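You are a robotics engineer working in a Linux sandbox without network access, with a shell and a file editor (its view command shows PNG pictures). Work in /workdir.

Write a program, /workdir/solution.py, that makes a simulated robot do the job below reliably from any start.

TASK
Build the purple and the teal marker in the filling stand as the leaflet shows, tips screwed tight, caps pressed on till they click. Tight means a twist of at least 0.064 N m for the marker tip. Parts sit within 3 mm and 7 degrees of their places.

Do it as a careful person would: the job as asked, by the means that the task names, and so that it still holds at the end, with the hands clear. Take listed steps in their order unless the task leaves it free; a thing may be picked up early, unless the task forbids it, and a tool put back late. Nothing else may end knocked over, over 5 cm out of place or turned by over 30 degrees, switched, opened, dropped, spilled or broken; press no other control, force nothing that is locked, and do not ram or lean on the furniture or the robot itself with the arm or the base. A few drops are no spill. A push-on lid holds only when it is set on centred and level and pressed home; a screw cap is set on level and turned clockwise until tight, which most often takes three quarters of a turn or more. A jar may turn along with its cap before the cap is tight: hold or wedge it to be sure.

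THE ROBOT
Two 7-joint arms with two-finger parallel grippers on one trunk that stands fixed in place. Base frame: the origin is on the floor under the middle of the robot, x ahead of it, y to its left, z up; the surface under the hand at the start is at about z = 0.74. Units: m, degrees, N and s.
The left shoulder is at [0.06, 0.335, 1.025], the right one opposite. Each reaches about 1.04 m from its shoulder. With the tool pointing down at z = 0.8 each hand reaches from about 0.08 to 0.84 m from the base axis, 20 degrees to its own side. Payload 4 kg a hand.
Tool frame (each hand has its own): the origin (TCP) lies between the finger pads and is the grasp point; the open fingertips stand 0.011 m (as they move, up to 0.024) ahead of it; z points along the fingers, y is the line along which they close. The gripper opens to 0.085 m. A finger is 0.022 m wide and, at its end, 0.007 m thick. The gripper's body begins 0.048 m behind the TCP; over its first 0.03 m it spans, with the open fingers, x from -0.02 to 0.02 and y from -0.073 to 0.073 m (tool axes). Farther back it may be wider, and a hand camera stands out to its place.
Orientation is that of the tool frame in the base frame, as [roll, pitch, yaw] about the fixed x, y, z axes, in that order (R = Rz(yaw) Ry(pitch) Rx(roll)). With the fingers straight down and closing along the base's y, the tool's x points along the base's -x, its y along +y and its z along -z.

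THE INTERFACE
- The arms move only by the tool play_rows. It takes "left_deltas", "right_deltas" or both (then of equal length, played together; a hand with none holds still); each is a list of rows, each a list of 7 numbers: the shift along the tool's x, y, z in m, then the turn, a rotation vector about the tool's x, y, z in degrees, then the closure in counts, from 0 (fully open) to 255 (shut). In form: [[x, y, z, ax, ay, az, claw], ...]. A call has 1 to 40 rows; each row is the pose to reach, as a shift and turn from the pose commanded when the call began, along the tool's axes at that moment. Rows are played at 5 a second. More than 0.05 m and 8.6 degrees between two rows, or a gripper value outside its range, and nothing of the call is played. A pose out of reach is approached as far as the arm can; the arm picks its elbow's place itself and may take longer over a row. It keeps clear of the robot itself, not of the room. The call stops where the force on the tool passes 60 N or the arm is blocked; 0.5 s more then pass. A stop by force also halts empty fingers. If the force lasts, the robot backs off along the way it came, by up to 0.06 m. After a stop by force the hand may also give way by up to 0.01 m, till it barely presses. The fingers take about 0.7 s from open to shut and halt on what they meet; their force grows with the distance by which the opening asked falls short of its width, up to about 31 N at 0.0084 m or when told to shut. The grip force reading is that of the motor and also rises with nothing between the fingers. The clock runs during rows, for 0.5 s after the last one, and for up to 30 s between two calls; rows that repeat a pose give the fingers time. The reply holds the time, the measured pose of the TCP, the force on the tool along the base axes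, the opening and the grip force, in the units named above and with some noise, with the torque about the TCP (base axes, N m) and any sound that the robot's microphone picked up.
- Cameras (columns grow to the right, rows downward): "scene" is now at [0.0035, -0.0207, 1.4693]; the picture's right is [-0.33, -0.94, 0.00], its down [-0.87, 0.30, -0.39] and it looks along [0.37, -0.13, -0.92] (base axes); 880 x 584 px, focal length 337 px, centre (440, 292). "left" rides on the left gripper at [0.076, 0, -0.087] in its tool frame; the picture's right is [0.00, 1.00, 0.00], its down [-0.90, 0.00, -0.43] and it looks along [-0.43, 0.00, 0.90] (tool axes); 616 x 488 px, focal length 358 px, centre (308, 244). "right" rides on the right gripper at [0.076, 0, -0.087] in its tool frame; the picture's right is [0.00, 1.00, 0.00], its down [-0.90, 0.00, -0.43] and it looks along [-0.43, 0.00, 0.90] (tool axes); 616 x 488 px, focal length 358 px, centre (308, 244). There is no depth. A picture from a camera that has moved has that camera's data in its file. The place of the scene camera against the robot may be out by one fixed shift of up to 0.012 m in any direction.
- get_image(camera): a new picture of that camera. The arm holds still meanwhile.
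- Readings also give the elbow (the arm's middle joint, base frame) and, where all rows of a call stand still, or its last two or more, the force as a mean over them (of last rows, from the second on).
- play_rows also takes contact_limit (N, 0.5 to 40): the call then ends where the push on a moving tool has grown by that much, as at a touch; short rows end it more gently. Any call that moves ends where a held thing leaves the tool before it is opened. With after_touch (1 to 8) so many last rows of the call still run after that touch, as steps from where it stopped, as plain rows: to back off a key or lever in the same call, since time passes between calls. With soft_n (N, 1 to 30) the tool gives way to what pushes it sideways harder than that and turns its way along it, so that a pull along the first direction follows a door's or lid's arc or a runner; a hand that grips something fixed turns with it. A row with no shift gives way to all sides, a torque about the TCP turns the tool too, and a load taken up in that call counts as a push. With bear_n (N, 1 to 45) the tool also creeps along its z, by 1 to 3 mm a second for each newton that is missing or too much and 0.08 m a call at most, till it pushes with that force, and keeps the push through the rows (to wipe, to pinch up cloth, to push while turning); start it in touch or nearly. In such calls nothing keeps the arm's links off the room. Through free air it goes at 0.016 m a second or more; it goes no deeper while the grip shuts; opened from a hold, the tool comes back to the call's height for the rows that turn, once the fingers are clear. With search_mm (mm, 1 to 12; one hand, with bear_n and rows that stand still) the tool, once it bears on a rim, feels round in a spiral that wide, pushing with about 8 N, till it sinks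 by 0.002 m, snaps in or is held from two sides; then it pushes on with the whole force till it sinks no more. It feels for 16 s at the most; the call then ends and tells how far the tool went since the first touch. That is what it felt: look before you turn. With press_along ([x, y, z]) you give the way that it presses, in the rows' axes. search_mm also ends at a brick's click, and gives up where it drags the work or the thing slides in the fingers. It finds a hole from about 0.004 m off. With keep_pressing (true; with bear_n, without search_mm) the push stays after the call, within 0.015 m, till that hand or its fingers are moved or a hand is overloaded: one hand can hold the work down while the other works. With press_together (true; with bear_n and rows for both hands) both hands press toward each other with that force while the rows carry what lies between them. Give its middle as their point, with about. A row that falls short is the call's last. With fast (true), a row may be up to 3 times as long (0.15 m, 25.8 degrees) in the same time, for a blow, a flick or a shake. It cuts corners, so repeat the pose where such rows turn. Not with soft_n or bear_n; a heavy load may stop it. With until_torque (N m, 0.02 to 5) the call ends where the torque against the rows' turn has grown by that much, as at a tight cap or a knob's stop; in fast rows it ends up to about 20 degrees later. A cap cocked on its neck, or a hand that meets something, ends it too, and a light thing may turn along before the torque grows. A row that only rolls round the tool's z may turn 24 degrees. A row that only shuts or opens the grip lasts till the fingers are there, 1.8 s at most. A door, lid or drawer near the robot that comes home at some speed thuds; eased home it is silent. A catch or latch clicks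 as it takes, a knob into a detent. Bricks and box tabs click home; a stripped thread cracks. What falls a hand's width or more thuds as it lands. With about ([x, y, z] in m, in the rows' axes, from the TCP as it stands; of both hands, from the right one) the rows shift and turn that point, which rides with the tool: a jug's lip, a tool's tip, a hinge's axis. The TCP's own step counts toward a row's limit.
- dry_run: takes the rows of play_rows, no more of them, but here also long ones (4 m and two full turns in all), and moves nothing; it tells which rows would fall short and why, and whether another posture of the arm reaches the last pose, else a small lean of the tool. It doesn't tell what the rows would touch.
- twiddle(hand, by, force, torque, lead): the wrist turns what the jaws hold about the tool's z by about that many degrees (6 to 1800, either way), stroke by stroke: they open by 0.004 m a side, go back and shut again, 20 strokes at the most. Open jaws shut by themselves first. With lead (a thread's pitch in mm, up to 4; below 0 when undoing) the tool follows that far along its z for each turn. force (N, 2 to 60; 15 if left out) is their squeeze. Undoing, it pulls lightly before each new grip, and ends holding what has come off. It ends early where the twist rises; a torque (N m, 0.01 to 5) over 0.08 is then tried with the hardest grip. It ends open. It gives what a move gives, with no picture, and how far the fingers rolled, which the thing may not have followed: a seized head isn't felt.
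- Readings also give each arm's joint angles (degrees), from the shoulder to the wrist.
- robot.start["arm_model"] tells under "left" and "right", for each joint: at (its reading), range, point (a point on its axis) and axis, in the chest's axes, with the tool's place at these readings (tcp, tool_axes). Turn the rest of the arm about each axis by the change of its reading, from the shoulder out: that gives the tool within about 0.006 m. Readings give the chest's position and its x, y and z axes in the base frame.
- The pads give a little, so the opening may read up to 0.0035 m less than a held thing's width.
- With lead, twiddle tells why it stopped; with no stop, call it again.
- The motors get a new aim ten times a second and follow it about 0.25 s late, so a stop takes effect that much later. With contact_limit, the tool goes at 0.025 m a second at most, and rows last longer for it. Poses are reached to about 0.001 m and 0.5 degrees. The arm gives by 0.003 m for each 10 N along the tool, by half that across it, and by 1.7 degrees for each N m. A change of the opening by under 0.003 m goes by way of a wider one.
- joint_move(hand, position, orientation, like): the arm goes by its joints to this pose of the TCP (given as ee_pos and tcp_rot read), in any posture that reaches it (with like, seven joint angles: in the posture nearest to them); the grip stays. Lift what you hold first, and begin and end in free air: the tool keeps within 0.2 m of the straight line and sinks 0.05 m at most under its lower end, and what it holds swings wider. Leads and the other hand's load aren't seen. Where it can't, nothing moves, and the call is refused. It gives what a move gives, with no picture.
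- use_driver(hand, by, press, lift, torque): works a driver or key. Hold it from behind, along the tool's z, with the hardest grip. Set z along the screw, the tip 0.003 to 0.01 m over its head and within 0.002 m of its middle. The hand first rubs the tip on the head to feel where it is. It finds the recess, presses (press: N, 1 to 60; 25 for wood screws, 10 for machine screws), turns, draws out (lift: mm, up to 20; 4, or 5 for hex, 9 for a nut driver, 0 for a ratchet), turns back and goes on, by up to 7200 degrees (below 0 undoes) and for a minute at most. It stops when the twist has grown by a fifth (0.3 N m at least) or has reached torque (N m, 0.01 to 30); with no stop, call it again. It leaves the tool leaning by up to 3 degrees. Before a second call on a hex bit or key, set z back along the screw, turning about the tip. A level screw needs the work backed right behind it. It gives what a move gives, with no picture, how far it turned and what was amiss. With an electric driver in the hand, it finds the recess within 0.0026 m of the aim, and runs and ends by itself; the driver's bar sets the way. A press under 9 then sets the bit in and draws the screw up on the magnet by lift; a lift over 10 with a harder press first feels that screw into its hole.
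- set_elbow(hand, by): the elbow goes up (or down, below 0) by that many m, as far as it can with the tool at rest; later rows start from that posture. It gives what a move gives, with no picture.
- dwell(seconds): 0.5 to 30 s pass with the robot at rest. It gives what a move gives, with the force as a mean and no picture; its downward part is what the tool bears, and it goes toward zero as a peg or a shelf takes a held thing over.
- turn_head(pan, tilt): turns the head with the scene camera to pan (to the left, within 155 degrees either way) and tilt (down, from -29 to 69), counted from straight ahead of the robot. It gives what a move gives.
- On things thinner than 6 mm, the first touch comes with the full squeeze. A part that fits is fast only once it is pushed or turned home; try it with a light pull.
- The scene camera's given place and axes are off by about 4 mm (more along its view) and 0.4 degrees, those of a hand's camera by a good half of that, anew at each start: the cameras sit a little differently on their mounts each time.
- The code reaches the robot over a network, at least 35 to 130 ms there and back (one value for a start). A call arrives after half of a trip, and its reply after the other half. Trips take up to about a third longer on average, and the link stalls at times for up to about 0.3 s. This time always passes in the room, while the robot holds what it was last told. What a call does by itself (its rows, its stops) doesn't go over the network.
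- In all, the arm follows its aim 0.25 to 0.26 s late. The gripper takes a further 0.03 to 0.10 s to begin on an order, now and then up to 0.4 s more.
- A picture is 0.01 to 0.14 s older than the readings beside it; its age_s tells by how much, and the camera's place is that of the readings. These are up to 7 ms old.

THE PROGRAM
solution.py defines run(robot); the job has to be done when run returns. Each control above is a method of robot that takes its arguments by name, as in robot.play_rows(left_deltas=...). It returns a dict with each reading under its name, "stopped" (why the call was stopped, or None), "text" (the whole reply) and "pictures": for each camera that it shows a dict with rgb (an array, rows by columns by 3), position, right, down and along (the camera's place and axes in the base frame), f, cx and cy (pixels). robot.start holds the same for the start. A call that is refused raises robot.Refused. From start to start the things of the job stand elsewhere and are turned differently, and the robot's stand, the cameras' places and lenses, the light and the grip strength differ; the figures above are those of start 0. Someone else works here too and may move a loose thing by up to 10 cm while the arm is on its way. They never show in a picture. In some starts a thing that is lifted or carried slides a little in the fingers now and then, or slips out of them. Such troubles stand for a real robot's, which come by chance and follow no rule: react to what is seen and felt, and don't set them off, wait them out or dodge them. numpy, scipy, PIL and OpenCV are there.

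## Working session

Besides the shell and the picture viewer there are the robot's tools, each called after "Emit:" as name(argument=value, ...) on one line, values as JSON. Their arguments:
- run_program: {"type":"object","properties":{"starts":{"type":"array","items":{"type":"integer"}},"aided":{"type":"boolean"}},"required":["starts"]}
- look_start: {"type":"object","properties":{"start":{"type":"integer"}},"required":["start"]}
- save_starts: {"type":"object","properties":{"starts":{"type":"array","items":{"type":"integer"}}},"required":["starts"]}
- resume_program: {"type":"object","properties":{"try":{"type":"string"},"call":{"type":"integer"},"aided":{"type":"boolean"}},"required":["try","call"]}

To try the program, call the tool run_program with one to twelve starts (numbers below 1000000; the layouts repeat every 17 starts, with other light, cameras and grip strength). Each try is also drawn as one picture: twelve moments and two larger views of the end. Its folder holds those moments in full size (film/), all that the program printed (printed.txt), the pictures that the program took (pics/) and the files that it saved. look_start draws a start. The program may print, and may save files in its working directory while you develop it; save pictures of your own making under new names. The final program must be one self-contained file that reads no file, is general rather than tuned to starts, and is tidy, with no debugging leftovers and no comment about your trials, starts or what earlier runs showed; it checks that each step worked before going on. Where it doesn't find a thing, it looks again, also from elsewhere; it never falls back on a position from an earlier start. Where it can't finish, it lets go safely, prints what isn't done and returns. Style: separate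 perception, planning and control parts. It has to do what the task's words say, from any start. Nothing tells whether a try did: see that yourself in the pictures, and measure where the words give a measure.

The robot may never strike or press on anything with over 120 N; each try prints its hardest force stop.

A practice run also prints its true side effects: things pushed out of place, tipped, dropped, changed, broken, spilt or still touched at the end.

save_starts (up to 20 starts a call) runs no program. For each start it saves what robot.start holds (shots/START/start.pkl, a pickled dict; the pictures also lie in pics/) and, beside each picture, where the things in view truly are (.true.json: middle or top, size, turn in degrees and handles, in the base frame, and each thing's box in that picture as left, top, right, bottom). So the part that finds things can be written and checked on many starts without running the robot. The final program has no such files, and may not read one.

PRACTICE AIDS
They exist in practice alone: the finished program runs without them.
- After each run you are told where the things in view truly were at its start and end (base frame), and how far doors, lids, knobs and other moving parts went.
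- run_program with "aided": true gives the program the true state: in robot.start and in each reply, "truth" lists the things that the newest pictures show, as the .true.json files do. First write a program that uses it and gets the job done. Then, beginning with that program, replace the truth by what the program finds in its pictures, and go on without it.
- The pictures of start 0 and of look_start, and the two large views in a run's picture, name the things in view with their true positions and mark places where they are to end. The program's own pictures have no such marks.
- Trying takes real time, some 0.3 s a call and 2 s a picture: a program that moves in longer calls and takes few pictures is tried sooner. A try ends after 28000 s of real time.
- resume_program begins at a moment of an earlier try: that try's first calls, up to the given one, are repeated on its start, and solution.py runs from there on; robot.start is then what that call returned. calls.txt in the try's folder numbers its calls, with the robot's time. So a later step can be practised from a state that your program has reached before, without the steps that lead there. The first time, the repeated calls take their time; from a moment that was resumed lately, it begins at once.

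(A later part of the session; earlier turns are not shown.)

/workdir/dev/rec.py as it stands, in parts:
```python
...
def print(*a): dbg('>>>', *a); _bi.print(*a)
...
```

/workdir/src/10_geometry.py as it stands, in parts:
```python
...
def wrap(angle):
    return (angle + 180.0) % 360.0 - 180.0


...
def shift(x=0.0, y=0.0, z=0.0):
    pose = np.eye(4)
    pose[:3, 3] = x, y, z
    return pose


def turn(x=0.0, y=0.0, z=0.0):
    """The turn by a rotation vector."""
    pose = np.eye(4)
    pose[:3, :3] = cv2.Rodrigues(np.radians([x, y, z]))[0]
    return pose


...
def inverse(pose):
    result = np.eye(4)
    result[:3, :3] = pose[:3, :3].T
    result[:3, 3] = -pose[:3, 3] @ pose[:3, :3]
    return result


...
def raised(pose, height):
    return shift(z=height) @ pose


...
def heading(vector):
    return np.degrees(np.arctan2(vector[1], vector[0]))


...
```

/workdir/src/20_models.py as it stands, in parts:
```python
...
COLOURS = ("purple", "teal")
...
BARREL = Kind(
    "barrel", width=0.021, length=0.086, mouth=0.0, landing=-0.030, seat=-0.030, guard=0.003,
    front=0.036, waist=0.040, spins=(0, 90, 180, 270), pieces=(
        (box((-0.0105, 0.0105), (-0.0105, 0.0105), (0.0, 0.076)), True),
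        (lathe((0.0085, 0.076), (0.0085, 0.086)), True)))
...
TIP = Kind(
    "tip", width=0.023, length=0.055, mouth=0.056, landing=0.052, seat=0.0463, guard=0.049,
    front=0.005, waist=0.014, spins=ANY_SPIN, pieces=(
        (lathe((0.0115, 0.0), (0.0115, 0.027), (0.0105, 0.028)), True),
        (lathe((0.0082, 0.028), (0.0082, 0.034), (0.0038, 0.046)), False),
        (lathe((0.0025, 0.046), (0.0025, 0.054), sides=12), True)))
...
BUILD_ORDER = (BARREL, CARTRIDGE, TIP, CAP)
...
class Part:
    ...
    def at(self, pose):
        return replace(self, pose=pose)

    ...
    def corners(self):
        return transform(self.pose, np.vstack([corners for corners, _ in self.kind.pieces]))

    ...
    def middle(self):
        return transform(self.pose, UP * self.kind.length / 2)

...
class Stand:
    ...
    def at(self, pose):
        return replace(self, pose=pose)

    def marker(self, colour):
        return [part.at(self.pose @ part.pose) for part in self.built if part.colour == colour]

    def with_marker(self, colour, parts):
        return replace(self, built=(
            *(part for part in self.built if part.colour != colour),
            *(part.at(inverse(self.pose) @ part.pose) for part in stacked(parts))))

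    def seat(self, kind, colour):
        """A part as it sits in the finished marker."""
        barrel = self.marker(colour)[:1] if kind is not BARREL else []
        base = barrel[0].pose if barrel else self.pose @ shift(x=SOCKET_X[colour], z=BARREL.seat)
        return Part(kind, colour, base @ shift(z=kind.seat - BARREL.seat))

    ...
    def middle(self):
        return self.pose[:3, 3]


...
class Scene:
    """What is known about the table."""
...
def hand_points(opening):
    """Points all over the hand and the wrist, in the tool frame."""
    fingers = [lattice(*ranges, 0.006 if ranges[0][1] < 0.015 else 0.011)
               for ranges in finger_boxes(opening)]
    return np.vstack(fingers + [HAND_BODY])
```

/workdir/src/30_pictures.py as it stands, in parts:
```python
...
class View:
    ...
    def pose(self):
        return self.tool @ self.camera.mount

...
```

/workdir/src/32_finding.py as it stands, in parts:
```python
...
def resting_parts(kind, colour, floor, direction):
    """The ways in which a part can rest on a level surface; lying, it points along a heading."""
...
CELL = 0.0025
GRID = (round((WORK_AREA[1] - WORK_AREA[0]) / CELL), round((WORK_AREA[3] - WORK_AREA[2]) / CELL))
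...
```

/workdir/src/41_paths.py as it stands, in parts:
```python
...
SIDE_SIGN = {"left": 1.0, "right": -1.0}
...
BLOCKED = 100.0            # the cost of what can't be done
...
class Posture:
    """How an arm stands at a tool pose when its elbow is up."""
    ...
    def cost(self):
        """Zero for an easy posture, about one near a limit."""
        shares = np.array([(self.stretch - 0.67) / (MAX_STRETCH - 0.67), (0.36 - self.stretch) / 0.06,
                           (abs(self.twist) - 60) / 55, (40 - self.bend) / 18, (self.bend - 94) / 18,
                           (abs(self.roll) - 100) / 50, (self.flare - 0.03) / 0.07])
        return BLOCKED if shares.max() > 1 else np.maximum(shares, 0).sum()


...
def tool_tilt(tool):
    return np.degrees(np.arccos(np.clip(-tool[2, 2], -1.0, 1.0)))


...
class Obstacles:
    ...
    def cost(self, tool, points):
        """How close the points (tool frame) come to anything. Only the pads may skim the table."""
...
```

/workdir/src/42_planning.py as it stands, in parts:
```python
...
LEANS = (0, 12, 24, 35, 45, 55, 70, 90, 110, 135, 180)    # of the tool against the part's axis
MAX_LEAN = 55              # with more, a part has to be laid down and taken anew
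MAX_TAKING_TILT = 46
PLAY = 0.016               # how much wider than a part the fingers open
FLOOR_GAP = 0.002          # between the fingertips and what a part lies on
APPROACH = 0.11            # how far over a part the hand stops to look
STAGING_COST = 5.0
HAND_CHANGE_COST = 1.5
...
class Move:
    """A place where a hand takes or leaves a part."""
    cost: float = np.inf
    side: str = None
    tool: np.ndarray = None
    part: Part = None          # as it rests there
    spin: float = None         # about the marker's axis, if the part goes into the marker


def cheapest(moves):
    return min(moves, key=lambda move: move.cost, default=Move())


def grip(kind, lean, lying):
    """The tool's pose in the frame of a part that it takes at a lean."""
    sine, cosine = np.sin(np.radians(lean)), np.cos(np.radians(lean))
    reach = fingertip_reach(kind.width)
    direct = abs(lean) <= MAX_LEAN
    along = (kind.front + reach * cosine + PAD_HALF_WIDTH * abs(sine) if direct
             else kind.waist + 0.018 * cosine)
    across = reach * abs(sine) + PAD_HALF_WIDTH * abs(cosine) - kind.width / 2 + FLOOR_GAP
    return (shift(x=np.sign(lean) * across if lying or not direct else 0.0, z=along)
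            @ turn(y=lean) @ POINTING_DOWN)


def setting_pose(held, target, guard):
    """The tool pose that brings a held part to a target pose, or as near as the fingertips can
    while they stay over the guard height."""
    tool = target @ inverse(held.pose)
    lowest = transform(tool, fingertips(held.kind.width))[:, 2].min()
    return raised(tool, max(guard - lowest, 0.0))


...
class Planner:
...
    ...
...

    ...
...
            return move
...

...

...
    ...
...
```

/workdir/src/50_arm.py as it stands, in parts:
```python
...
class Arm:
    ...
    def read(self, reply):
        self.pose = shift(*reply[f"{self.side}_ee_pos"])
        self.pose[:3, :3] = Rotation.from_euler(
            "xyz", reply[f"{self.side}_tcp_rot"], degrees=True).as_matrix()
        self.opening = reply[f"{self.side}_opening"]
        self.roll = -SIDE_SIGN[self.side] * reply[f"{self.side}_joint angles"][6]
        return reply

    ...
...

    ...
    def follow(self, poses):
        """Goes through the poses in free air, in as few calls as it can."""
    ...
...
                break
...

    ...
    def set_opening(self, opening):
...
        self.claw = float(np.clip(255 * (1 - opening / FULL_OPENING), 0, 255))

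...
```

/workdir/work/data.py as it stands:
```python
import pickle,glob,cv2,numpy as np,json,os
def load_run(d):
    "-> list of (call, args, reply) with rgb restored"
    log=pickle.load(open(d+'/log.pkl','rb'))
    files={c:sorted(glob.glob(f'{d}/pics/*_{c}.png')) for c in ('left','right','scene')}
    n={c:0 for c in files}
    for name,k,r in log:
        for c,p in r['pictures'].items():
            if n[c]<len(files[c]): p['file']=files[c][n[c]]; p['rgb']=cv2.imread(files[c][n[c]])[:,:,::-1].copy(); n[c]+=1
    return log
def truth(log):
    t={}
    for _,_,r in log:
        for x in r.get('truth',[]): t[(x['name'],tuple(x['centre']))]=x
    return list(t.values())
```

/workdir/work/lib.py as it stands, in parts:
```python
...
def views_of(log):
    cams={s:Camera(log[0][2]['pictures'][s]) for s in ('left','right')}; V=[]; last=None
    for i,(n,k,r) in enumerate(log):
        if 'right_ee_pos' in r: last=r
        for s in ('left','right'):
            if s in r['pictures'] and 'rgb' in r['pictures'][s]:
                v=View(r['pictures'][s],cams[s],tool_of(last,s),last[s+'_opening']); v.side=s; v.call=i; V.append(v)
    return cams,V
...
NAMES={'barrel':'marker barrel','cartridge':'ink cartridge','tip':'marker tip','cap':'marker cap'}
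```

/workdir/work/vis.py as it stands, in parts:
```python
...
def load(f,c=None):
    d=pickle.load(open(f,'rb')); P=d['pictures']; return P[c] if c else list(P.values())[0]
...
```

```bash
    """Plans the way of one part into its marker, by way of the table if no grip serves for both
    taking and setting it."""

    def __init__(self, scene, key, busy_side):
        self.scene, self.key, self.busy_side = scene, key, busy_side
        self.kind, self.colour = key
        things = scene.things(without=key)
        without_marker = [scene.stand.with_marker(self.colour, []), *things[1:]]
        self.obstacles = {side: Obstacles(scene, things, side) for side in SIDE_SIGN}
        self.seat_obstacles = {side: Obstacles(scene, without_marker, side) for side in SIDE_SIGN}
        self.points = hand_points(self.kind.width + PLAY)
        self.onward_costs = {}

    def cost(self, side, tool, obstacles, rise=APPROACH):
        """What it costs a hand to come down to a pose and to leave it again."""
        strain = max(Posture.at(side, pose).cost() for pose in (tool, raised(tool, rise)))
        return strain if strain >= BLOCKED else strain + obstacles[side].cost(tool, self.points)

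    def seating(self, side, held):
        """The best way to set a held part into its marker."""
        def move(spin):
            tool, part = seating_pose(held, self.scene.stand, spin)
            if tool_tilt(tool) > MAX_LEAN + 12:
                return Move()
            rise = max(self.kind.mouth - self.kind.landing + 0.035, 0.06)
            return Move(self.cost(side, tool, self.seat_obstacles, rise), side, tool, part, spin)

        return cheapest(map(move, self.kind.spins))

    def rests(self):
        """Ways to leave the part on the table."""
        for spot, way in itertools.product(free_spots(self.obstacles["right"]), range(0, 180, 45)):
            for part in resting_parts(self.kind, self.colour, spot[2], way):
                if part.lying() or (way == 0 and self.kind is not CARTRIDGE):
                    yield part.at(shift(*(spot - part.middle())[:2]) @ part.pose)

    @cached_property
    def stages(self):
        """The ways to leave the part on the table, with the cost of going on from there."""
        return [(part, self.taking(part, staged=True).cost + part.lying()) for part in self.rests()]

    def laying(self, side, held, stages):
        """The best way to set a held part on the table."""
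        def moves():
            for part, cost in stages:
                for spin in (0, 180) if part.lying() else self.kind.spins:
                    target = part.pose @ turn(z=spin)
                    tool = setting_pose(held, target, self.scene.table + FLOOR_GAP / 2)
                    fall = (tool @ held.pose - target)[2, 3]
                    if tool_tilt(tool) < MAX_LEAN + 12 and fall < 0.02 and cost < BLOCKED:
                        yield Move(cost + 500 * fall + self.cost(side, tool, self.obstacles),
                                   side, tool, held.at(target))

        return cheapest(moves())

    def onward(self, side, held, staged=False):
        """The best thing to do with a held part."""
        move = self.seating(side, held)
        if staged or move.cost < STAGING_COST:
            return move
        return cheapest([move, self.laying(
            side, held, [(part, cost + STAGING_COST) for part, cost in self.stages])])

    def taking(self, part, staged=False):
        """The best way to take a resting part. A part that is staged has to go straight on."""
        direct = self.best_grip(part, True)
        if staged or direct.cost < STAGING_COST:
            return direct
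        return cheapest([direct, self.best_grip(part, False)])

    def best_grip(self, part, staged):
        best, lying = Move(), part.lying()
        for side, lean, sign in itertools.product(SIDE_SIGN, LEANS, (1, -1)):
            hold = grip(self.kind, sign * lean, lying)
            if (staged and lean > MAX_LEAN) or (sign < 0 and lean in (0, 180)):
                continue
            for spin in (0, 180) if lying else self.kind.spins:
                resting = part.at(part.pose @ turn(z=spin))
                tool = resting.pose @ hold
                cost = (HAND_CHANGE_COST * (side != self.busy_side) + (tool_tilt(tool) / 40) ** 2
                        + 0.5 * (lying and sign < 0))
                if tool_tilt(tool) > MAX_TAKING_TILT or cost >= best.cost:
                    continue
                cost += self.cost(side, tool, self.obstacles)
                if cost >= min(best.cost, BLOCKED):
                    continue
                case = (side, sign * lean, lying, staged)
                if case not in self.onward_costs:
                    held = Part(self.kind, self.colour, inverse(hold))
                    self.onward_costs[case] = self.onward(side, held, staged).cost
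                best = cheapest([best, Move(cost + self.onward_costs[case], side, tool, resting)])
        return best

    def from_above(self, part, hold, turning=False):
        """The best upright tool pose on a part in its marker; a turning hand needs room all round."""
        def moves():
            for side in SIDE_SIGN:
                tools = [part.pose @ turn(z=spin) @ hold for spin in ANY_SPIN]
                room = max(self.seat_obstacles[side].cost(tool, self.points) for tool in tools)
                for tool in tools:
                    yield Move(self.cost(side, tool, self.seat_obstacles, 0.04) + turning * room
                               + HAND_CHANGE_COST * (side != self.busy_side)
                               + abs(Posture.at(side, tool).roll) / 300, side, tool, part)

        return cheapest(moves())
E
python - <<'E'
def sub(f,a,b,cnt=1):
    s=open(f).read(); assert a in s,(f,a); open(f,'w').write(s.replace(a,b,cnt))
f='/workdir/src/10_geometry.py'
sub(f,'''def wrap(angle):''','''def cross(a, b):
    return np.array([a[1] * b[2] - a[2] * b[1], a[2] * b[0] - a[0] * b[2], a[0] * b[1] - a[1] * b[0]])


def wrap(angle):''')
s=open(f).read().replace('np.cross','cross')
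a=s.index('def tilt(pose):'); b=s.index('def heading(')
s=s[:a]+s[b:]
open(f,'w').write(s)
sub('/workdir/src/33_checking.py','np.cross','cross')
E
cat > src/50_arm.py <<'E'


# ======================================================================================
# Control: one arm
# ======================================================================================

TOUCH = 4.0                # N: the push at which a gentle move ends
TIGHT_TORQUE = 0.12        # N m, with a good margin over what the tip needs


class Trouble(Exception):
    """A step did not go as planned."""


class Arm:
    """Moves one hand to poses in the base frame and takes its pictures."""

    def __init__(self, robot, side):
        self.robot, self.side = robot, side
        self.claw = 0.0
        self.load = None       # the part between the fingers, with its pose in the tool frame
        self.read(robot.start)
        self.camera = Camera(robot.start["pictures"][side], self.pose)

    def read(self, reply):
        self.pose = shift(*reply[f"{self.side}_ee_pos"])
        self.pose[:3, :3] = Rotation.from_euler(
            "xyz", reply[f"{self.side}_tcp_rot"], degrees=True).as_matrix()
        self.opening = reply[f"{self.side}_opening"]
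        self.roll = -SIDE_SIGN[self.side] * reply[f"{self.side}_joint angles"][6]
        return reply

    def look(self):
        picture = self.robot.get_image(camera=self.side)["pictures"][self.side]
        return View(picture, self.camera, self.pose, self.opening, self.load)

    def points(self):
        """Points all over the hand and its load, in the tool frame."""
        points = hand_points(max(self.opening, FULL_OPENING * (1 - self.claw / 255)))
        return np.vstack([points, self.load.corners()]) if self.load else points

    def holds(self, kind):
        return -0.0045 < self.opening - kind.width < 0.003

    def play(self, poses, **options):
        """Plays one call from the measured pose, and sees whether the load is still there."""
        steps = [inverse(self.pose) @ pose for pose in poses]
        rows = [[*step[:3, 3].tolist(), *turn_vector(step).tolist(), self.claw] for step in steps]
        reply = self.read(self.robot.play_rows(**{f"{self.side}_deltas": rows}, **options))
        if self.load and (reply["stopped"] or not self.holds(self.load.kind)):
            self.read(self.robot.dwell(seconds=0.5))
            if not self.holds(self.load.kind):
                self.load = None
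                raise Trouble("it slipped out of the fingers")
        return reply

    def follow(self, poses):
        """Goes through the poses in free air, in as few calls as it can."""
        dense, last = [], self.pose
        for pose in poses:
            dense += straight(last, pose, 0.04, 7.5)
            last = pose
        while dense:
            dense[:1] = straight(self.pose, dense[0], 0.045, 8.2)
            count = 1
            while count < min(len(dense), 39) and gap(self.pose, dense[count])[1] < 160:
                count += 1
            leg, dense = dense[:count], dense[count:]
            reply = self.play(leg if dense else leg + leg[-1:])
            distance, angle = gap(self.pose, leg[-1])
            if reply["stopped"] or distance > 0.02 or angle > 6:
                raise Trouble(f"the {self.side} arm stopped short ({reply['stopped']})")

    def settle(self, goal, tolerance=0.0005):
        """Goes to a pose nearby as exactly as the joints allow."""
        for _ in range(4):
            distance, angle = gap(self.pose, goal)
            if distance < tolerance and angle < 0.6:
                break
            self.follow([goal])

    def creep(self, goal, step=0.003, limit=TOUCH):
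        """Goes slowly toward a pose until it touches something. Returns the reply."""
        poses = straight(self.pose, goal, max(step, gap(self.pose, goal)[0] / 38))
        return self.play([*poses, goal], contact_limit=limit)

    def rise(self, height):
        """Goes straight up, slowly at first."""
        start = straight(self.pose, raised(self.pose, min(height, 0.03)), 0.006)
        self.follow([*start, drawn_in(self.side, raised(self.pose, height))])

    def bear_down(self, force, **options):
        """Pushes straight down on what the load touches. Returns the reply."""
        down = (-UP @ self.pose[:3, :3]).tolist()
        return self.play([self.pose] * 8, bear_n=force, press_along=down, **options)

    def set_opening(self, opening):
        """Sets the opening for the next move."""
        self.claw = float(np.clip(255 * (1 - opening / FULL_OPENING), 0, 255))

    def grasp(self, part):
        self.set_opening(0.0)
        self.play([self.pose] * 3)
        if not self.holds(part.kind):
            raise Trouble("the fingers did not close on it")
        self.load = between_pads(part.at(inverse(self.pose) @ part.pose))

    def release(self, kind):
        self.load = None
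        self.set_opening(kind.width + PLAY - 0.002)
        self.play([self.pose] * 3)

    def twiddle(self, angle):
        """Screws what stands between the fingers in (or out, below 0). Returns whether it went tight."""
        reply = self.read(self.robot.twiddle(hand=self.side, by=float(angle), torque=TIGHT_TORQUE,
                                             lead=float(np.copysign(1000 * THREAD_PITCH, angle))))
        self.set_opening(self.opening)
        return "torque asked for" in (reply["stopped"] or ""), abs(reply["fingers rolled"])
E
cat > src/60_job.py <<'E'


# ======================================================================================
# Control: the job
# ======================================================================================

MAX_TROUBLES = 7           # for one part
MAX_STEPS = 24
HEIGHT_TOLERANCE = 0.002


class Job:
    def __init__(self, robot):
        self.robot = robot
        self.arms = {side: Arm(robot, side) for side in SIDE_SIGN}
        self.arm = self.arms["left"]
        self.scene = Scene(NOMINAL_TABLE, np.full(GRID, 0.15, np.float32), None, {})
        self.surveyed = False      # whether the scene can be trusted
        self.watchful = True       # whether any change in view calls for a new survey
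        self.finished = set()

    # ---- moving about ----

    def travel(self, goal):
        arm = self.arm
        obstacles = Obstacles(self.scene, self.scene.things(), arm.side)
        poses = route(arm.side, arm.pose, arm.roll, goal, arm.points(), obstacles)
        if poses is None:
            raise Trouble(f"the {arm.side} arm has no way there")
        arm.follow(poses)

    def look_from(self, pose):
        if not self.arm.load:
            self.arm.set_opening(FULL_OPENING)
        self.travel(pose)
        return self.arm.look()

    def use(self, side):
        """Parks the one hand to work with the other."""
        if side != self.arm.side:
            self.travel(parking_pose(self.arm.side))
            self.arm = self.arms[side]
        if self.scene.stand and not self.arm.camera.calibrated:
            self.calibrate_camera([])
        return self.arm

    # ---- looking ----

    def look_down(self, spots):
        side = self.arm.side
        return [self.look_from(camera_over(side, (x, y), SIDE_SIGN[side] * yaw, self.scene.table))
                for x, y, yaw in spots]

    def calibrate_camera(self, views):
        scene, arm = self.scene, self.arm
        views = views + [self.look_from(camera_toward(arm.side, scene.stand.middle(), *place))
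                         for place in CALIBRATION_VIEWS]
        known_height = any(other.camera.calibrated for other in self.arms.values())
        stand = calibrate(arm.camera, scene.stand, views, scene.loose.values(), known_height)
        if not arm.camera.calibrated:
            raise Trouble("the stand is not where it was")
        scene.stand, scene.table = stand, stand.pose[2, 3] - STAND_SIZE[2]

    def survey(self, needed):
        """Finds the stand, the loose parts and the clutter. Looks further if it misses the stand
        or the needed part."""
        scene, arm = self.scene, self.arm
        built = scene.stand.built if scene.stand else ()
        at_hand = {part.key for part in (*built, arm.load) if part}
        wanted = [key for key in itertools.product(BUILD_ORDER, COLOURS) if key not in at_hand]
        views = []
        for spots in (SURVEY_SPOTS, FURTHER_SPOTS):
            views += self.look_down(spots)
            stand = find_stand(views, scene.table, built)
            if stand:
                scene.stand = stand
                if not arm.camera.calibrated:
                    self.calibrate_camera(views)
                floors = [scene.table, scene.table + STAND_SIZE[2]]
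                scene.loose = find_parts(wanted, views, floors, [scene.stand])
                scene.clutter = map_clutter(views, scene.table, scene.things())
                if needed in scene.loose or needed in at_hand:
                    self.surveyed = True
                    return
        raise Trouble("it is not to be seen" if stand else "the stand is not to be seen")

    def watch(self, view, near):
        """Checks that the things are still where they were. One doubt for each part is followed up."""
        if self.watchful and scene_changed(self.scene, view, near):
            self.watchful = False
            raise Trouble("something has been moved")

    def check_load(self, view):
        """Sees how the part sits in the fingers. Returns whether it has slid by much."""
        held = track_held(view, self.scene.things())
        if held is None:
            raise Trouble("it is not to be seen in the fingers")
        distance, angle = gap(self.arm.load.pose, held.pose)
        self.arm.load = view.load = held
        return distance > 0.004 or angle > 4

    def check_marker(self, colour, views):
        stand, fit = fit_marker(self.scene.stand, colour, views, self.scene.loose.values())
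        if not fit.good():
            raise Trouble("the stand is not where it was")
        self.scene.stand = stand

    def inspect(self, key):
        """Looks at the top part of a marker from two sides. Returns how far it stands over its seat."""
        (kind, colour), scene, arm = key, self.scene, self.arm
        top = scene.stand.marker(colour)[-1]
        rolls = (45, -45) if arm.roll > 0 else (-45, 45)
        views = [self.look_from(camera_toward(arm.side, top.middle(), roll, 0.20)) for roll in rolls]
        stand = measure_top(scene.stand, colour, views, scene.loose.values())
        if stand is None:
            if not any(is_missing(scene.stand.with_marker(colour, []), colour, view, ()) for view in views):
                scene.stand = scene.stand.with_marker(colour, scene.stand.marker(colour)[:-1])
            raise Trouble("it is not on its marker")
        scene.stand = stand
        return stand.height_of(stand.marker(colour)[-1]) - kind.seat

    # ---- taking and setting ----

    def take(self, move):
        arm, scene, part = self.use(move.side), self.scene, move.part
        hold = inverse(part.pose) @ move.tool
        views = []

        def look_again():
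            views.append(arm.look())
            found = track_resting(part, views, scene.things(without=part.key))
            if found is None:
                raise Trouble("it is not where it was")
            scene.loose[part.key] = found
            return found

        arm.set_opening(part.kind.width + PLAY)
        self.travel(raised(move.tool, APPROACH))
        part = look_again()
        self.watch(views[0], part.middle())
        tool = part.pose @ hold
        lowest = transform(tool, fingertips(arm.opening))[:, 2].min()
        arm.follow([raised(tool, min(part.corners()[:, 2].max() - lowest + 0.012, APPROACH))])
        if arm.creep(raised(tool, 0.002), step=0.005)["stopped"]:
            raise Trouble("the fingers met something on the way down")
        part = look_again()
        arm.settle(part.pose @ hold, tolerance=0.0008)
        arm.grasp(part)
        del scene.loose[part.key]
        arm.rise(0.04)

    def lay(self, move):
        """Sets the held part on the table, to take it with another grip."""
        arm, scene = self.arm, self.scene
        self.travel(raised(move.tool, APPROACH))
        view = arm.look()
        if self.check_load(view):
            return
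        self.watch(view, move.part.middle())
        tool = setting_pose(arm.load, move.part.pose, scene.table + FLOOR_GAP / 2)
        arm.follow([raised(tool, 0.02)])
        arm.creep(tool, step=0.002)
        if arm.pose[2, 3] > tool[2, 3] + 0.005:
            raise Trouble("it met something on the way down")
        arm.release(move.part.kind)
        scene.loose[move.part.key] = move.part
        arm.rise(0.06)

    def seat(self, move):
        """Sets the held part into its marker."""
        arm, scene = self.arm, self.scene
        kind, colour = move.part.key

        def over(height):
            """The tool pose with the part's foot at a height over the stand's top."""
            part = seating_pose(arm.load, scene.stand, move.spin)[1]
            return raised(part.pose @ inverse(arm.load.pose), height - kind.landing)

        top = max(corners[:, 2].max() for corners in
                  scene.stand.with_marker(other_colour(colour), []).solids()) - scene.stand.pose[2, 3]
        self.travel(over(top + 0.03))
        for height in (top + 0.01, kind.mouth + 0.003):
            view = arm.look()
            if self.check_load(view):
                return
            self.check_marker(colour, [view])
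            self.watch(view, move.part.middle())
            arm.settle(over(height), tolerance=0.001 if height > top else 0.0005)
        self.insert(seating_pose(arm.load, scene.stand, move.spin)[0], kind)
        arm.release(kind)
        part = seating_pose(move.part.at(np.eye(4)), scene.stand, move.spin)[1]
        scene.stand = scene.stand.with_marker(colour, [*scene.stand.marker(colour), part])
        arm.rise(0.06)

    def insert(self, goal, kind):
        """Lowers the held part to the goal. If it meets the rim, it feels for the way in."""
        arm = self.arm

        def short():
            return arm.pose[2, 3] - goal[2, 3] > HEIGHT_TOLERANCE

        arm.creep(goal)
        if kind is CAP:
            arm.bear_down(12)
        if short():
            arm.bear_down(6, search_mm=4)
        if short():
            arm.creep(raised(arm.pose, goal[2, 3] - arm.pose[2, 3]))
        if short():
            raise Trouble("it does not go in")

    # ---- fastening ----

    def screw(self, key, planner):
        """Screws a tip that has been set on. Returns whether it went tight."""
        scene, colour = self.scene, key[1]
        hold = grip(TIP, 0, False)
        move = planner.from_above(scene.stand.marker(colour)[-1], hold, turning=True)
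        arm = self.come_over(move, TIP.width + 0.010, 0.05)
        tip = scene.stand.marker(colour)[-1]
        tool = placed(move.tool, (tip.pose @ hold)[:3, 3])
        arm.settle(raised(tool, 0.028), tolerance=0.0015)
        if arm.creep(tool, step=0.005)["stopped"]:
            raise Trouble("the fingers met something on the way down")
        arm.settle(tool)
        left = 360 * ((scene.stand.height_of(tip) - TIP.seat) / THREAD_PITCH + 1)
        tight = False
        while left > 30 and not tight:
            tight, rolled = arm.twiddle(left)
            left -= max(rolled, 90)
        arm.release(TIP)
        arm.rise(0.06)
        return tight

    def press(self, key, planner):
        """Presses a part home with the shut fingers."""
        (kind, colour), scene = key, self.scene
        hold = shift(z=kind.length + fingertip_reach(0.0)) @ POINTING_DOWN
        move = planner.from_above(scene.stand.marker(colour)[-1], hold)
        arm = self.come_over(move, 0.0, 0.04)
        tool = placed(move.tool, (scene.stand.seat(*key).pose @ hold)[:3, 3])
        arm.settle(raised(tool, move.tool[2, 3] - tool[2, 3] + 0.006))
        arm.creep(tool)
        if kind is CAP:
            arm.bear_down(18)
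        arm.rise(0.05)

    def come_over(self, move, opening, height):
        """Brings an empty hand over a marker and sees exactly where that stands."""
        if move.cost >= BLOCKED:
            raise Trouble("no hand can get at it from above")
        arm = self.use(move.side)
        arm.set_opening(opening)
        self.travel(drawn_in(arm.side, raised(move.tool, height)))
        self.check_marker(move.part.colour, [arm.look()])
        return arm

    # ---- the job ----

    def advance(self, key):
        """Does the next step for one part."""
        if not self.surveyed or not self.knows(key):
            self.survey(key)
        kind, arm = key[0], self.arm
        planner = Planner(self.scene, key, arm.side)
        if any(part.key == key for part in self.scene.stand.built):
            tight = kind is not TIP or self.screw(key, planner)
            if self.inspect(key) < HEIGHT_TOLERANCE and tight:
                self.finished.add(key)
            elif kind is not TIP:
                self.press(key, Planner(self.scene, key, self.arm.side))
            return
        move = planner.onward(arm.side, arm.load) if arm.load else planner.taking(self.scene.loose[key])
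        if move.cost >= BLOCKED:
            raise Trouble("there is no room for the hand")
        if not arm.load:
            self.take(move)
        elif move.spin is None:
            self.lay(move)
        else:
            self.seat(move)

    def knows(self, key):
        parts = [*self.scene.loose.values(), *self.scene.stand.built, self.arm.load]
        return any(part and part.key == key for part in parts)

    def back_off(self):
        """Gets the hand clear after some trouble."""
        arm = self.arm
        with suppress(Trouble, self.robot.Refused):
            if not arm.load:
                arm.set_opening(min(arm.opening + 0.012, FULL_OPENING))
                arm.play([arm.pose] * 2)
            arm.rise(0.07)

    def fit_part(self, key):
        troubles = 0
        self.watchful = True
        for _ in range(MAX_STEPS):
            try:
                self.advance(key)
            except (Trouble, self.robot.Refused) as trouble:
                print(f"{key[1]} {key[0].name}: {trouble}")
                troubles += 1
                self.surveyed = False
                self.back_off()
            if key in self.finished or troubles >= MAX_TROUBLES:
                break
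        if self.arm.load:
            self.let_go()

    def let_go(self):
        """Leaves the held part on a free spot of the table."""
        arm = self.arm
        for _ in range(3):
            with suppress(Trouble, self.robot.Refused):
                if arm.load:
                    planner = Planner(self.scene, arm.load.key, arm.side)
                    move = planner.laying(arm.side, arm.load, [(part, 0) for part in planner.rests()])
                    if move.cost < BLOCKED:
                        self.lay(move)

    def build(self):
        self.use("right")
        for index, kind in enumerate(BUILD_ORDER):
            for colour in COLOURS:
                if index == 0 or (BUILD_ORDER[index - 1], colour) in self.finished:
                    self.fit_part((kind, colour))
        with suppress(Trouble, self.robot.Refused):
            self.travel(parking_pose(self.arm.side))


def run(robot):
    job = Job(robot)
    job.build()
    missing = [f"{colour} {kind.name}" for kind in BUILD_ORDER for colour in COLOURS
               if (kind, colour) not in job.finished]
    print(f"Not done: {', '.join(missing)}." if missing else "Both markers are built.")
E
python - <<'E'
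def sub(f,a,b,cnt=1):
    s=open(f).read(); assert a in s,(f,a); open(f,'w').write(s.replace(a,b,cnt))
sub('/workdir/src/10_geometry.py','import itertools\n','import itertools\nfrom contextlib import suppress\n')
sub('/workdir/src/20_models.py','''NOMINAL_TABLE = 0.74
''','''NOMINAL_TABLE = 0.74


def other_colour(colour):
    return COLOURS[1 - COLOURS.index(colour)]
''')
sub('/workdir/src/20_models.py','''    def seat(self, kind, colour):''','''    def seat(self, kind, colour):''')
E
cat > dev/hooks.py <<'E'


# ---- development only: log what perception and planning decide ----
def _mm(v): return (np.asarray(v) * 1e3).round(1)
def _wrap(owner, name, show):
    f = getattr(owner, name) if not isinstance(owner, dict) else owner[name]
    def g(*a, **k):
        t = _tm.process_time(); r = f(*a, **k)
        try: dbg('* %s (%.1fs)' % (name, _tm.process_time() - t), show(r, *a, **k))
        except Exception as e: dbg('* %s hook error %r' % (name, e))
        return r
    if isinstance(owner, dict): owner[name] = g
    else: setattr(owner, name, g)
def _mv(m):
    if m.tool is None: return 'none'
    h = inverse(m.tool) @ m.part.pose
    return 'cost %.1f %s %s tool %s yaw %.0f tilt %.0f lean %.0f spin %s lying %s %s' % (m.cost, m.side, m.part, _mm(m.tool[:3, 3]), tool_yaw(m.tool), tool_tilt(m.tool), np.degrees(np.arctan2(h[0, 2], -h[2, 2])), m.spin, m.part.lying(), {k: round(float(v), 2) for k, v in vars(Posture.at(m.side, m.tool)).items()})
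def _pre(name, show):
    f = getattr(Job, name)
    def g(self, *a, **k):
        dbg('== %s' % name, show(*a, **k)); return f(self, *a, **k)
    setattr(Job, name, g)
for _n in ('take', 'lay', 'seat'): _pre(_n, _mv)
_pre('come_over', lambda m, *a: _mv(m))
for _n in ('survey', 'screw', 'press', 'inspect'): _pre(_n, lambda k, *a: k[1] + ' ' + k[0].name)
_G = globals()
_wrap(_G, 'find_stand', lambda r, *a: r and (_mm(r.middle()), round(heading(r.pose[:3, 0]), 1)))
_wrap(_G, 'calibrate', lambda r, c, *a: (c.calibrated, _mm(r.middle()), _mm(c.mount[:3, 3]), round(c.edge_bias, 2)))
_wrap(_G, 'find_parts', lambda r, *a: ' | '.join('%s %s%s' % (p, _mm(p.middle()), ' lying %.0f' % heading(p.pose[:3, 2]) if p.lying() else '') for p in r.values()))
_wrap(_G, 'track_resting', lambda r, p, *a: r and (_mm(r.middle()), 'moved', _mm(r.middle() - p.middle()), round(gap(r.pose, p.pose)[1], 1)))
_wrap(_G, 'track_held', lambda r, v, *a: r and ('foot', _mm(r.pose[:3, 3]), 'moved', _mm(r.pose[:3, 3] - v.load.pose[:3, 3]), turn_vector(r.pose @ inverse(v.load.pose)).round(1)))
_wrap(_G, 'fit_marker', lambda r, s, c, *a, **k: (_mm(r[0].middle() - s.middle()), round(gap(r[0].pose, s.pose)[1], 2), 'seat', _mm(r[0].seat(CAP, c).pose[:2, 3]), r[1].matched, r[1].expected))
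_wrap(_G, 'measure_top', lambda r, s, c, *a: r and ('over seat', _mm(r.height_of(r.marker(c)[-1]) - r.marker(c)[-1].kind.seat)))
_f0 = Job.insert
def _ins(self, goal, kind):
    dbg('-- insert goal', _mm(goal[:3, 3]), 'off', _mm(self.arm.pose[:3, 3] - goal[:3, 3]))
    try: return _f0(self, goal, kind)
    finally: dbg('-- inserted off', _mm(self.arm.pose[:3, 3] - goal[:3, 3]))
Job.insert = _ins
E
cat > work/build.sh <<'E'
#!/bin/bash
# build.sh [dev files...]: no arguments gives the final program
cd /workdir && cat src/*.py "$@" > solution.py && python -m py_compile solution.py && wc -l solution.py
E
chmod +x work/build.sh && work/build.sh dev/rec.py dev/hooks.py && python -m pyflakes solution.py 2>&1 | head
```

```text
1814 solution.py
python3.13: No module named pyflakes
```

```bash
cd /workdir && wc -l src/*.py dev/*.py && sed -i "s/cams={s:Camera(log\[0\]\[2\]\['pictures'\]\[s\])/cams={s:Camera(log[0][2]['pictures'][s],tool_of(log[0][2],s))/" work/lib.py && cd work && cat > p1.py <<'E'
from lib import *
import json,time,sys,pickle
# planner dry test on true layouts (no clutter except leaflet)
for s in range(17):
    T={}
    for c in ('scene','left','right'):
        j=json.load(open(f'../shots/{s}/pics/000_{c}.true.json'))
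        for t in (j if isinstance(j,list) else j.get('things',j)): T[(t['name'],tuple(t['centre']))]=t
    T=list(T.values())
    if s==0: print(T[0])
    st=[t for t in T if t['name']=='filling stand'][0]
    stand=Stand(shift(st['centre'][0],st['centre'][1],0.778)@turn(z=st['yaw']))
    loose={}
    for k in BUILD_ORDER:
        for t,c in zip([t for t in T if t['name']==NAMES[k.name]],COLOURS):
            p=list(resting_parts(k,c,0.74,t['yaw']+90))[1 if k is BARREL else 0]
            loose[(k,c)]=p.at(shift(*(np.array(t['centre'])-p.middle())[:2])@p.pose)
    H=np.zeros(GRID,np.float32); H[round((0.83-0.15)/CELL):]=0.6
    sc=Scene(0.74,H,stand,loose); side='right'; out=[]; t0=time.time()
    for k in BUILD_ORDER:
        for c in COLOURS:
            if (k,c) not in loose: out.append('?'); continue
            for _ in range(3):
                pl=Planner(sc,(k,c),side); m=pl.taking(loose[(k,c)])
                if m.tool is None or m.cost>=BLOCKED: out.append(k.name[:3]+' FAIL'); break
                side=m.side; held=m.part.at(inverse(m.tool)@m.part.pose); m2=pl.onward(side,held); h=held.pose
                out.append('%s %s%.0f %.1f%s'%(k.name[:3],side[0],np.degrees(np.arctan2(h[0,2],-h[2,2])),m.cost,'>' if m2.spin is None else ''))
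                if m2.spin is None: loose[(k,c)]=m2.part
                else:
                    del loose[(k,c)]; sc.stand=sc.stand.with_marker(c,[*sc.stand.marker(c),sc.stand.seat(k,c)])
                    if k is TIP:
                        m3=Planner(sc,(k,c),side).from_above(sc.stand.marker(c)[-1],grip(TIP,0,False),True); side=m3.side; out.append('scr %s %.1f'%(side[0],m3.cost))
                    break
    print(s,'%.0fs'%(time.time()-t0),' | '.join(out))
E
python p1.py
```

```text
  115 src/10_geometry.py
  212 src/20_models.py
  132 src/30_pictures.py
  215 src/31_fitting.py
  149 src/32_finding.py
  101 src/33_checking.py
  185 src/41_paths.py
  176 src/42_planning.py
  118 src/50_arm.py
  338 src/60_job.py
   39 dev/hooks.py
   34 dev/rec.py
   22 dev/survey.py
 1836 total
{'name': 'filling stand', 'centre': [0.428, 0.077, 0.759], 'size': [0.15, 0.075, 0.038], 'yaw': 178.0, 'tilt': 0, 'foot_top_z': [0.74, 0.778], 'box': [520, 0, 616, 151]}
0 1s bar r70 10.4> | bar l-55 3.4 | bar l90 8.4> | bar l-55 2.2 | car l12 0.1 | car l12 0.1 | tip l24 0.4 | scr l 0.0 | tip l12 0.3 | scr l 0.7 | cap l12 0.1 | cap r0 1.5
1 0s bar r-55 3.9 | bar r55 2.3 | car r12 0.1 | car r24 0.4 | tip r0 0.0 | scr r 0.0 | tip r-12 0.1 | scr r 0.7 | cap r12 0.1 | cap r24 0.4
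2 1s bar r90 12.5> | bar l-55 3.7 | bar l90 7.9> | bar l-55 1.9 | car l12 0.1 | car l12 0.1 | tip l24 0.4 | scr l 0.0 | tip l12 0.1 | scr l 0.7 | cap l24 1.1 | cap l12 0.1
3 1s bar r90 8.1> | bar r55 1.4 | bar r90 7.6> | bar r55 1.4 | car r24 0.4 | car r24 0.4 | tip r-12 0.1 | scr r 0.0 | tip r0 0.0 | scr r 0.7 | cap r35 0.8 | cap r0 0.0
4 1s bar r90 9.1> | bar r-55 2.3 | bar r-110 16.0> | bar r-55 2.5 | car r12 0.1 | car r12 0.1 | tip r0 0.0 | scr r 0.0 | tip r0 0.0 | scr r 0.7 | cap r-12 0.1 | cap r12 0.1
5 1s bar FAIL | bar r90 8.6> | bar r55 1.7 | car r12 0.1 | car r12 0.1 | tip r24 0.5 | scr r 0.0 | tip r0 0.1 | scr r 0.7 | cap r24 0.4 | cap r-12 0.1
6 1s bar r70 12.3> | bar r-55 2.8 | bar r90 10.7> | bar r55 2.2 | car r24 0.4 | car r24 0.4 | tip r12 0.1 | scr r 0.0 | tip r-35 1.1 | scr r 0.7 | cap r0 0.0 | cap r0 0.0
7 1s bar l-55 3.6 | bar l90 10.5> | bar r55 4.1 | car r12 0.1 | car r24 0.4 | tip r12 0.1 | scr r 0.6 | tip r0 0.0 | scr r 0.7 | cap r12 0.1 | cap r-12 0.1
8 1s bar r70 10.4> | bar l-55 3.7 | bar l90 7.9> | bar l-55 1.9 | car l12 0.1 | car l12 0.1 | tip l24 0.4 | scr l 0.0 | tip l0 0.0 | scr l 0.7 | cap l24 0.4 | cap l0 0.0
9 1s bar r-110 10.0> | bar r55 1.7 | bar r70 9.3> | bar l-55 3.1 | car l0 0.0 | car l0 0.0 | tip l12 0.4 | scr l 0.0 | tip l12 0.1 | scr l 0.7 | cap l24 1.2 | cap l12 0.1
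10 1s bar l110 10.1> | bar r55 3.3 | bar r90 9.8> | bar l55 3.1 | car l12 0.1 | car l12 0.1 | tip l12 0.1 | scr l 0.0 | tip l12 0.2 | scr l 0.7 | cap l-12 0.1 | cap l35 1.3
11 1s bar r110 14.6> | bar r55 1.5 | bar r-110 10.7> | bar l-55 2.9 | car l12 0.1 | car l12 0.1 | tip l12 0.1 | scr l 0.0 | tip r0 1.5 | scr r 0.7 | cap r0 0.0 | cap r45 2.0
12 1s bar r90 10.6> | bar r-55 2.5 | bar r90 10.4> | bar l-55 3.7 | car l12 0.1 | car l12 0.1 | tip l24 0.5 | scr l 0.0 | tip l12 0.7 | scr l 0.7 | cap l12 0.1 | cap l24 0.7
13 1s bar r90 13.3> | bar r-55 3.8 | bar r90 15.2> | bar r-55 2.7 | car r24 0.4 | car r24 0.4 | tip r0 0.0 | scr r 0.0 | tip r0 0.0 | scr r 0.7 | cap r0 0.0 | cap r0 0.0
14 1s bar r70 8.6> | bar r55 1.7 | bar r55 7.3> | bar r0 0.0 | car r24 0.4 | car r24 0.4 | tip r12 0.1 | scr r 0.0 | tip r12 0.2 | scr r 0.8 | cap r12 0.1 | cap r0 0.0
15 1s bar r55 14.8> | bar l-55 4.7 | bar l90 10.0> | bar l-55 3.0 | car l0 0.0 | car l0 0.0 | tip r0 1.5 | scr r 0.0 | tip r-12 0.1 | scr r 0.7 | cap r0 0.0 | cap r0 0.0
16 1s bar r90 8.0> | bar r55 1.8 | bar r55 7.1> | bar r0 0.0 | car r12 0.1 | car r12 0.2 | tip r12 0.1 | scr r 0.0 | tip r0 0.0 | scr r 0.7 | cap l-24 2.6 | cap l24 1.2
```

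```bash
cd /workdir/work && cat > p2.py <<'E'
exec(open('p1.py').read().split("    sc=Scene")[0].replace('range(17)','[5]'))
sc=Scene(0.74,H,stand,loose)
for p in loose.values(): print(p,p.middle(),heading(p.pose[:3,2]))
print(stand.middle(),heading(stand.pose[:3,0]))
pl=Planner(sc,(BARREL,'purple'),'right'); part=loose[(BARREL,'purple')]
for lean in (45,55,70,90,110,135):
  for sg in (1,-1):
    for spin in (0,180):
        tool=part.pose@turn(z=spin)@grip(BARREL,sg*lean,True)
        if tool_tilt(tool)<46: print(sg*lean,[ (Posture.at(s,tool).cost(),pl.obstacles[s].cost(tool,pl.points)) for s in SIDE_SIGN])
E
python p2.py
```

```text
purple barrel [ 0.532 -0.06   0.75 ] -4.0
teal barrel [ 0.637 -0.147  0.75 ] 7.0
purple cartridge [ 0.637 -0.026  0.79 ] 0.0
teal cartridge [0.636 0.03  0.79 ] 0.0
purple tip [0.678 0.135 0.767] 0.0
teal tip [ 0.502 -0.123  0.767] 0.0
purple cap [ 0.709 -0.007  0.756] 0.0
teal cap [ 0.496 -0.176  0.756] 0.0
[0.53  0.051 0.778] 102.0
45 [(100.0, np.float64(100.0)), (100.0, np.float64(100.0))]
-45 [(100.0, np.float64(100.0)), (100.0, np.float64(100.0))]
55 [(100.0, np.float64(100.0)), (np.float64(1.657881055021041), np.float64(100.0))]
-55 [(100.0, np.float64(100.0)), (100.0, np.float64(100.0))]
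70 [(np.float64(0.8368784811267029), np.float64(100.0)), (np.float64(0.0), np.float64(100.0))]
-70 [(100.0, np.float64(100.0)), (100.0, np.float64(100.0))]
90 [(np.float64(0.0), np.float64(100.0)), (np.float64(0.0), np.float64(100.0))]
-90 [(np.float64(0.878214605624413), np.float64(100.0)), (np.float64(0.911919452855513), np.float64(100.0))]
110 [(np.float64(0.6015012403850947), np.float64(100.0)), (100.0, np.float64(100.0))]
-110 [(np.float64(0.8588519637662573), np.float64(100.0)), (100.0, np.float64(100.0))]
135 [(100.0, np.float64(100.0)), (100.0, np.float64(100.0))]
-135 [(np.float64(1.0144068430532698), np.float64(100.0)), (100.0, np.float64(100.0))]
```

```bash
cd /workdir && python - <<'E'
def sub(f,a,b,cnt=1):
    s=open(f).read(); assert a in s,(f,a); open(f,'w').write(s.replace(a,b,cnt))
f='src/42_planning.py'
sub(f,'''PLAY = 0.016               # how much wider than a part the fingers open
''','''PLAY = 0.016               # how much wider than a part the fingers open
NARROW_PLAY = 0.007        # and where there is little room
''')
sub(f,'''    spin: float = None         # about the marker's axis, if the part goes into the marker
''','''    spin: float = None         # about the marker's axis, if the part goes into the marker
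    play: float = PLAY
''')
sub(f,'''def grip(kind, lean, lying):
    """The tool's pose in the frame of a part that it takes at a lean."""''','''def grip(kind, lean, lying, offset=0.0):
    """The tool's pose in the frame of a part that it takes at a lean."""''')
sub(f,'''             else kind.waist + 0.018 * cosine)''','''             else kind.waist + offset + 0.018 * cosine)''')
sub(f,'''def setting_pose(''','''def grips(kind, lying, direct):
    """The grips to choose from, each with a cost of its own."""
    for lean in sorted({wrap(sign * lean) for lean in LEANS for sign in (1, -1)}, key=abs):
        if abs(lean) <= MAX_LEAN:
            yield grip(kind, lean, lying), 0.5 * (lying and lean < 0)
        elif not direct:
            for offset in (0.0, -0.022, 0.022) if lying and kind.length > 0.08 else (0.0,):
                yield grip(kind, lean, lying, offset), 40 * abs(offset)


def setting_pose(''')
sub(f,'''        self.points = hand_points(self.kind.width + PLAY)
''','''        self.points = {play: hand_points(self.kind.width + play) for play in (PLAY, NARROW_PLAY)}
''')
sub(f,'''    def cost(self, side, tool, obstacles, rise=APPROACH):''','''    def cost(self, side, tool, obstacles, rise=APPROACH, play=PLAY):''')
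sub(f,'''obstacles[side].cost(tool, self.points)

    def seating''','''obstacles[side].cost(tool, self.points[play])

    def seating''')
sub(f,'''cost(tool, self.points) for tool in tools)''','''cost(tool, self.points[PLAY]) for tool in tools)''')
s=open(f).read()
a=s.index('    def best_grip'); b=s.index('    def from_above')
s=s[:a]+'''    def best_grip(self, part, direct):
        best, lying = Move(), part.lying()
        for side, (hold, own_cost), spin, play in itertools.product(
                SIDE_SIGN, grips(self.kind, lying, direct), (0, 180) if lying else self.kind.spins,
                (PLAY, NARROW_PLAY)):
            resting = part.at(part.pose @ turn(z=spin))
            tool = resting.pose @ hold
            cost = (own_cost + HAND_CHANGE_COST * (side != self.busy_side) + 2.5 * (play != PLAY)
                    + (tool_tilt(tool) / 40) ** 2)
            if tool_tilt(tool) > MAX_TAKING_TILT or cost >= best.cost:
                continue
            cost += self.cost(side, tool, self.obstacles, play=play)
            if cost < min(best.cost, BLOCKED):
                case = (side, hold.tobytes(), direct)
                if case not in self.onward_costs:
                    self.onward_costs[case] = self.onward(side, part.at(inverse(hold)), direct).cost
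                best = cheapest([best, Move(cost + self.onward_costs[case], side, tool, resting,
                                            play=play)])
        return best

'''+s[b:]
s=s.replace('''    def onward(self, side, held, staged=False):
        """The best thing to do with a held part."""
        move = self.seating(side, held)
        if staged or''','''    def onward(self, side, held, direct=False):
        """The best thing to do with a held part."""
        move = self.seating(side, held)
        if direct or''')
a=s.index('    def taking'); b=s.index('    def best_grip')
s=s[:a]+'''    def taking(self, part):
        """The best way to take a resting part."""
        move = self.best_grip(part, direct=True)
        return move if move.cost < STAGING_COST else self.best_grip(part, direct=False)

'''+s[b:]
s=s.replace('self.taking(part, staged=True).cost + part.lying()) for part in self.rests()]','self.best_grip(part, direct=True).cost + part.lying())\n                for part in self.rests()]')
open(f,'w').write(s)
f='src/60_job.py'
sub(f,'''        arm.set_opening(part.kind.width + PLAY)
''','''        arm.set_opening(part.kind.width + move.play)
''')
sub(f,'''        arm.follow([raised(tool, min(part.corners()[:, 2].max() - lowest + 0.012, APPROACH))])
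''','''        arm.settle(raised(tool, min(part.corners()[:, 2].max() - lowest + 0.012, APPROACH)),
                   tolerance=move.play / 7)
''')
E
cd work && python p1.py | cut -c1-110 && ./build.sh dev/rec.py dev/hooks.py
```

```text
{'name': 'filling stand', 'centre': [0.428, 0.077, 0.759], 'size': [0.15, 0.075, 0.038], 'yaw': 178.0, 'tilt':
0 1s bar l55 9.6 | bar l90 8.4> | bar l-55 2.2 | car l12 0.1 | car l12 0.1 | tip l24 0.4 | scr l 0.0 | tip l12
1 1s bar r-55 3.9 | bar r55 2.3 | car r12 0.1 | car r24 0.4 | tip r0 0.0 | scr r 0.0 | tip r-12 0.1 | scr r 0.
2 1s bar r90 12.5> | bar l-55 3.7 | bar l90 7.9> | bar l-55 1.9 | car l12 0.1 | car l12 0.1 | tip l24 0.4 | sc
3 1s bar r90 8.1> | bar r55 1.4 | bar r90 7.6> | bar r55 1.4 | car r24 0.4 | car r24 0.4 | tip r-12 0.1 | scr 
4 1s bar r90 9.1> | bar r-55 2.3 | bar r-110 11.1> | bar r-55 2.5 | car r12 0.1 | car r12 0.1 | tip r0 0.0 | s
5 1s bar r70 17.2> | bar l-55 4.0 | bar l110 9.8> | bar l-55 2.5 | car l12 0.1 | car l12 0.1 | tip l0 0.0 | sc
6 1s bar r90 11.0> | bar r-55 2.8 | bar r90 10.7> | bar r55 2.2 | car r24 0.4 | car r24 0.4 | tip r12 0.1 | sc
7 1s bar l-55 3.6 | bar l90 10.5> | bar r55 4.1 | car r12 0.1 | car r24 0.4 | tip r12 0.1 | scr r 0.6 | tip r0
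8 1s bar r70 10.4> | bar l-55 3.7 | bar l90 7.9> | bar l-55 1.9 | car l12 0.1 | car l12 0.1 | tip l24 0.4 | sc
9 1s bar r-110 9.5> | bar r55 1.7 | bar r70 9.3> | bar l-55 3.1 | car l0 0.0 | car l0 0.0 | tip l12 0.4 | scr 
10 1s bar r90 10.0> | bar r55 1.7 | bar r90 9.8> | bar l55 3.1 | car l12 0.1 | car l12 0.1 | tip l12 0.1 | scr
11 1s bar r110 10.0> | bar r55 1.5 | bar r-110 10.2> | bar l-55 2.9 | car l12 0.1 | car l12 0.1 | tip l12 0.1 
12 1s bar r90 10.2> | bar r-55 2.5 | bar r90 10.4> | bar l-55 3.7 | car l12 0.1 | car l12 0.1 | tip l24 0.5 | 
13 1s bar r90 13.3> | bar r-55 3.8 | bar r90 12.1> | bar r-55 2.7 | car r24 0.4 | car r24 0.4 | tip r0 0.0 | s
14 1s bar l-55 8.6 | bar l90 7.8> | bar l-55 1.8 | car l12 0.1 | car l12 0.1 | tip l24 0.5 | scr l 0.0 | tip l
15 1s bar r55 14.8> | bar l-55 4.7 | bar l90 10.0> | bar l-55 3.0 | car l0 0.0 | car l0 0.0 | tip r0 1.5 | scr
16 1s bar r90 8.0> | bar r55 1.8 | bar r55 7.1> | bar r0 0.0 | car r12 0.1 | car r12 0.2 | tip r12 0.1 | scr r
1823 solution.py
```

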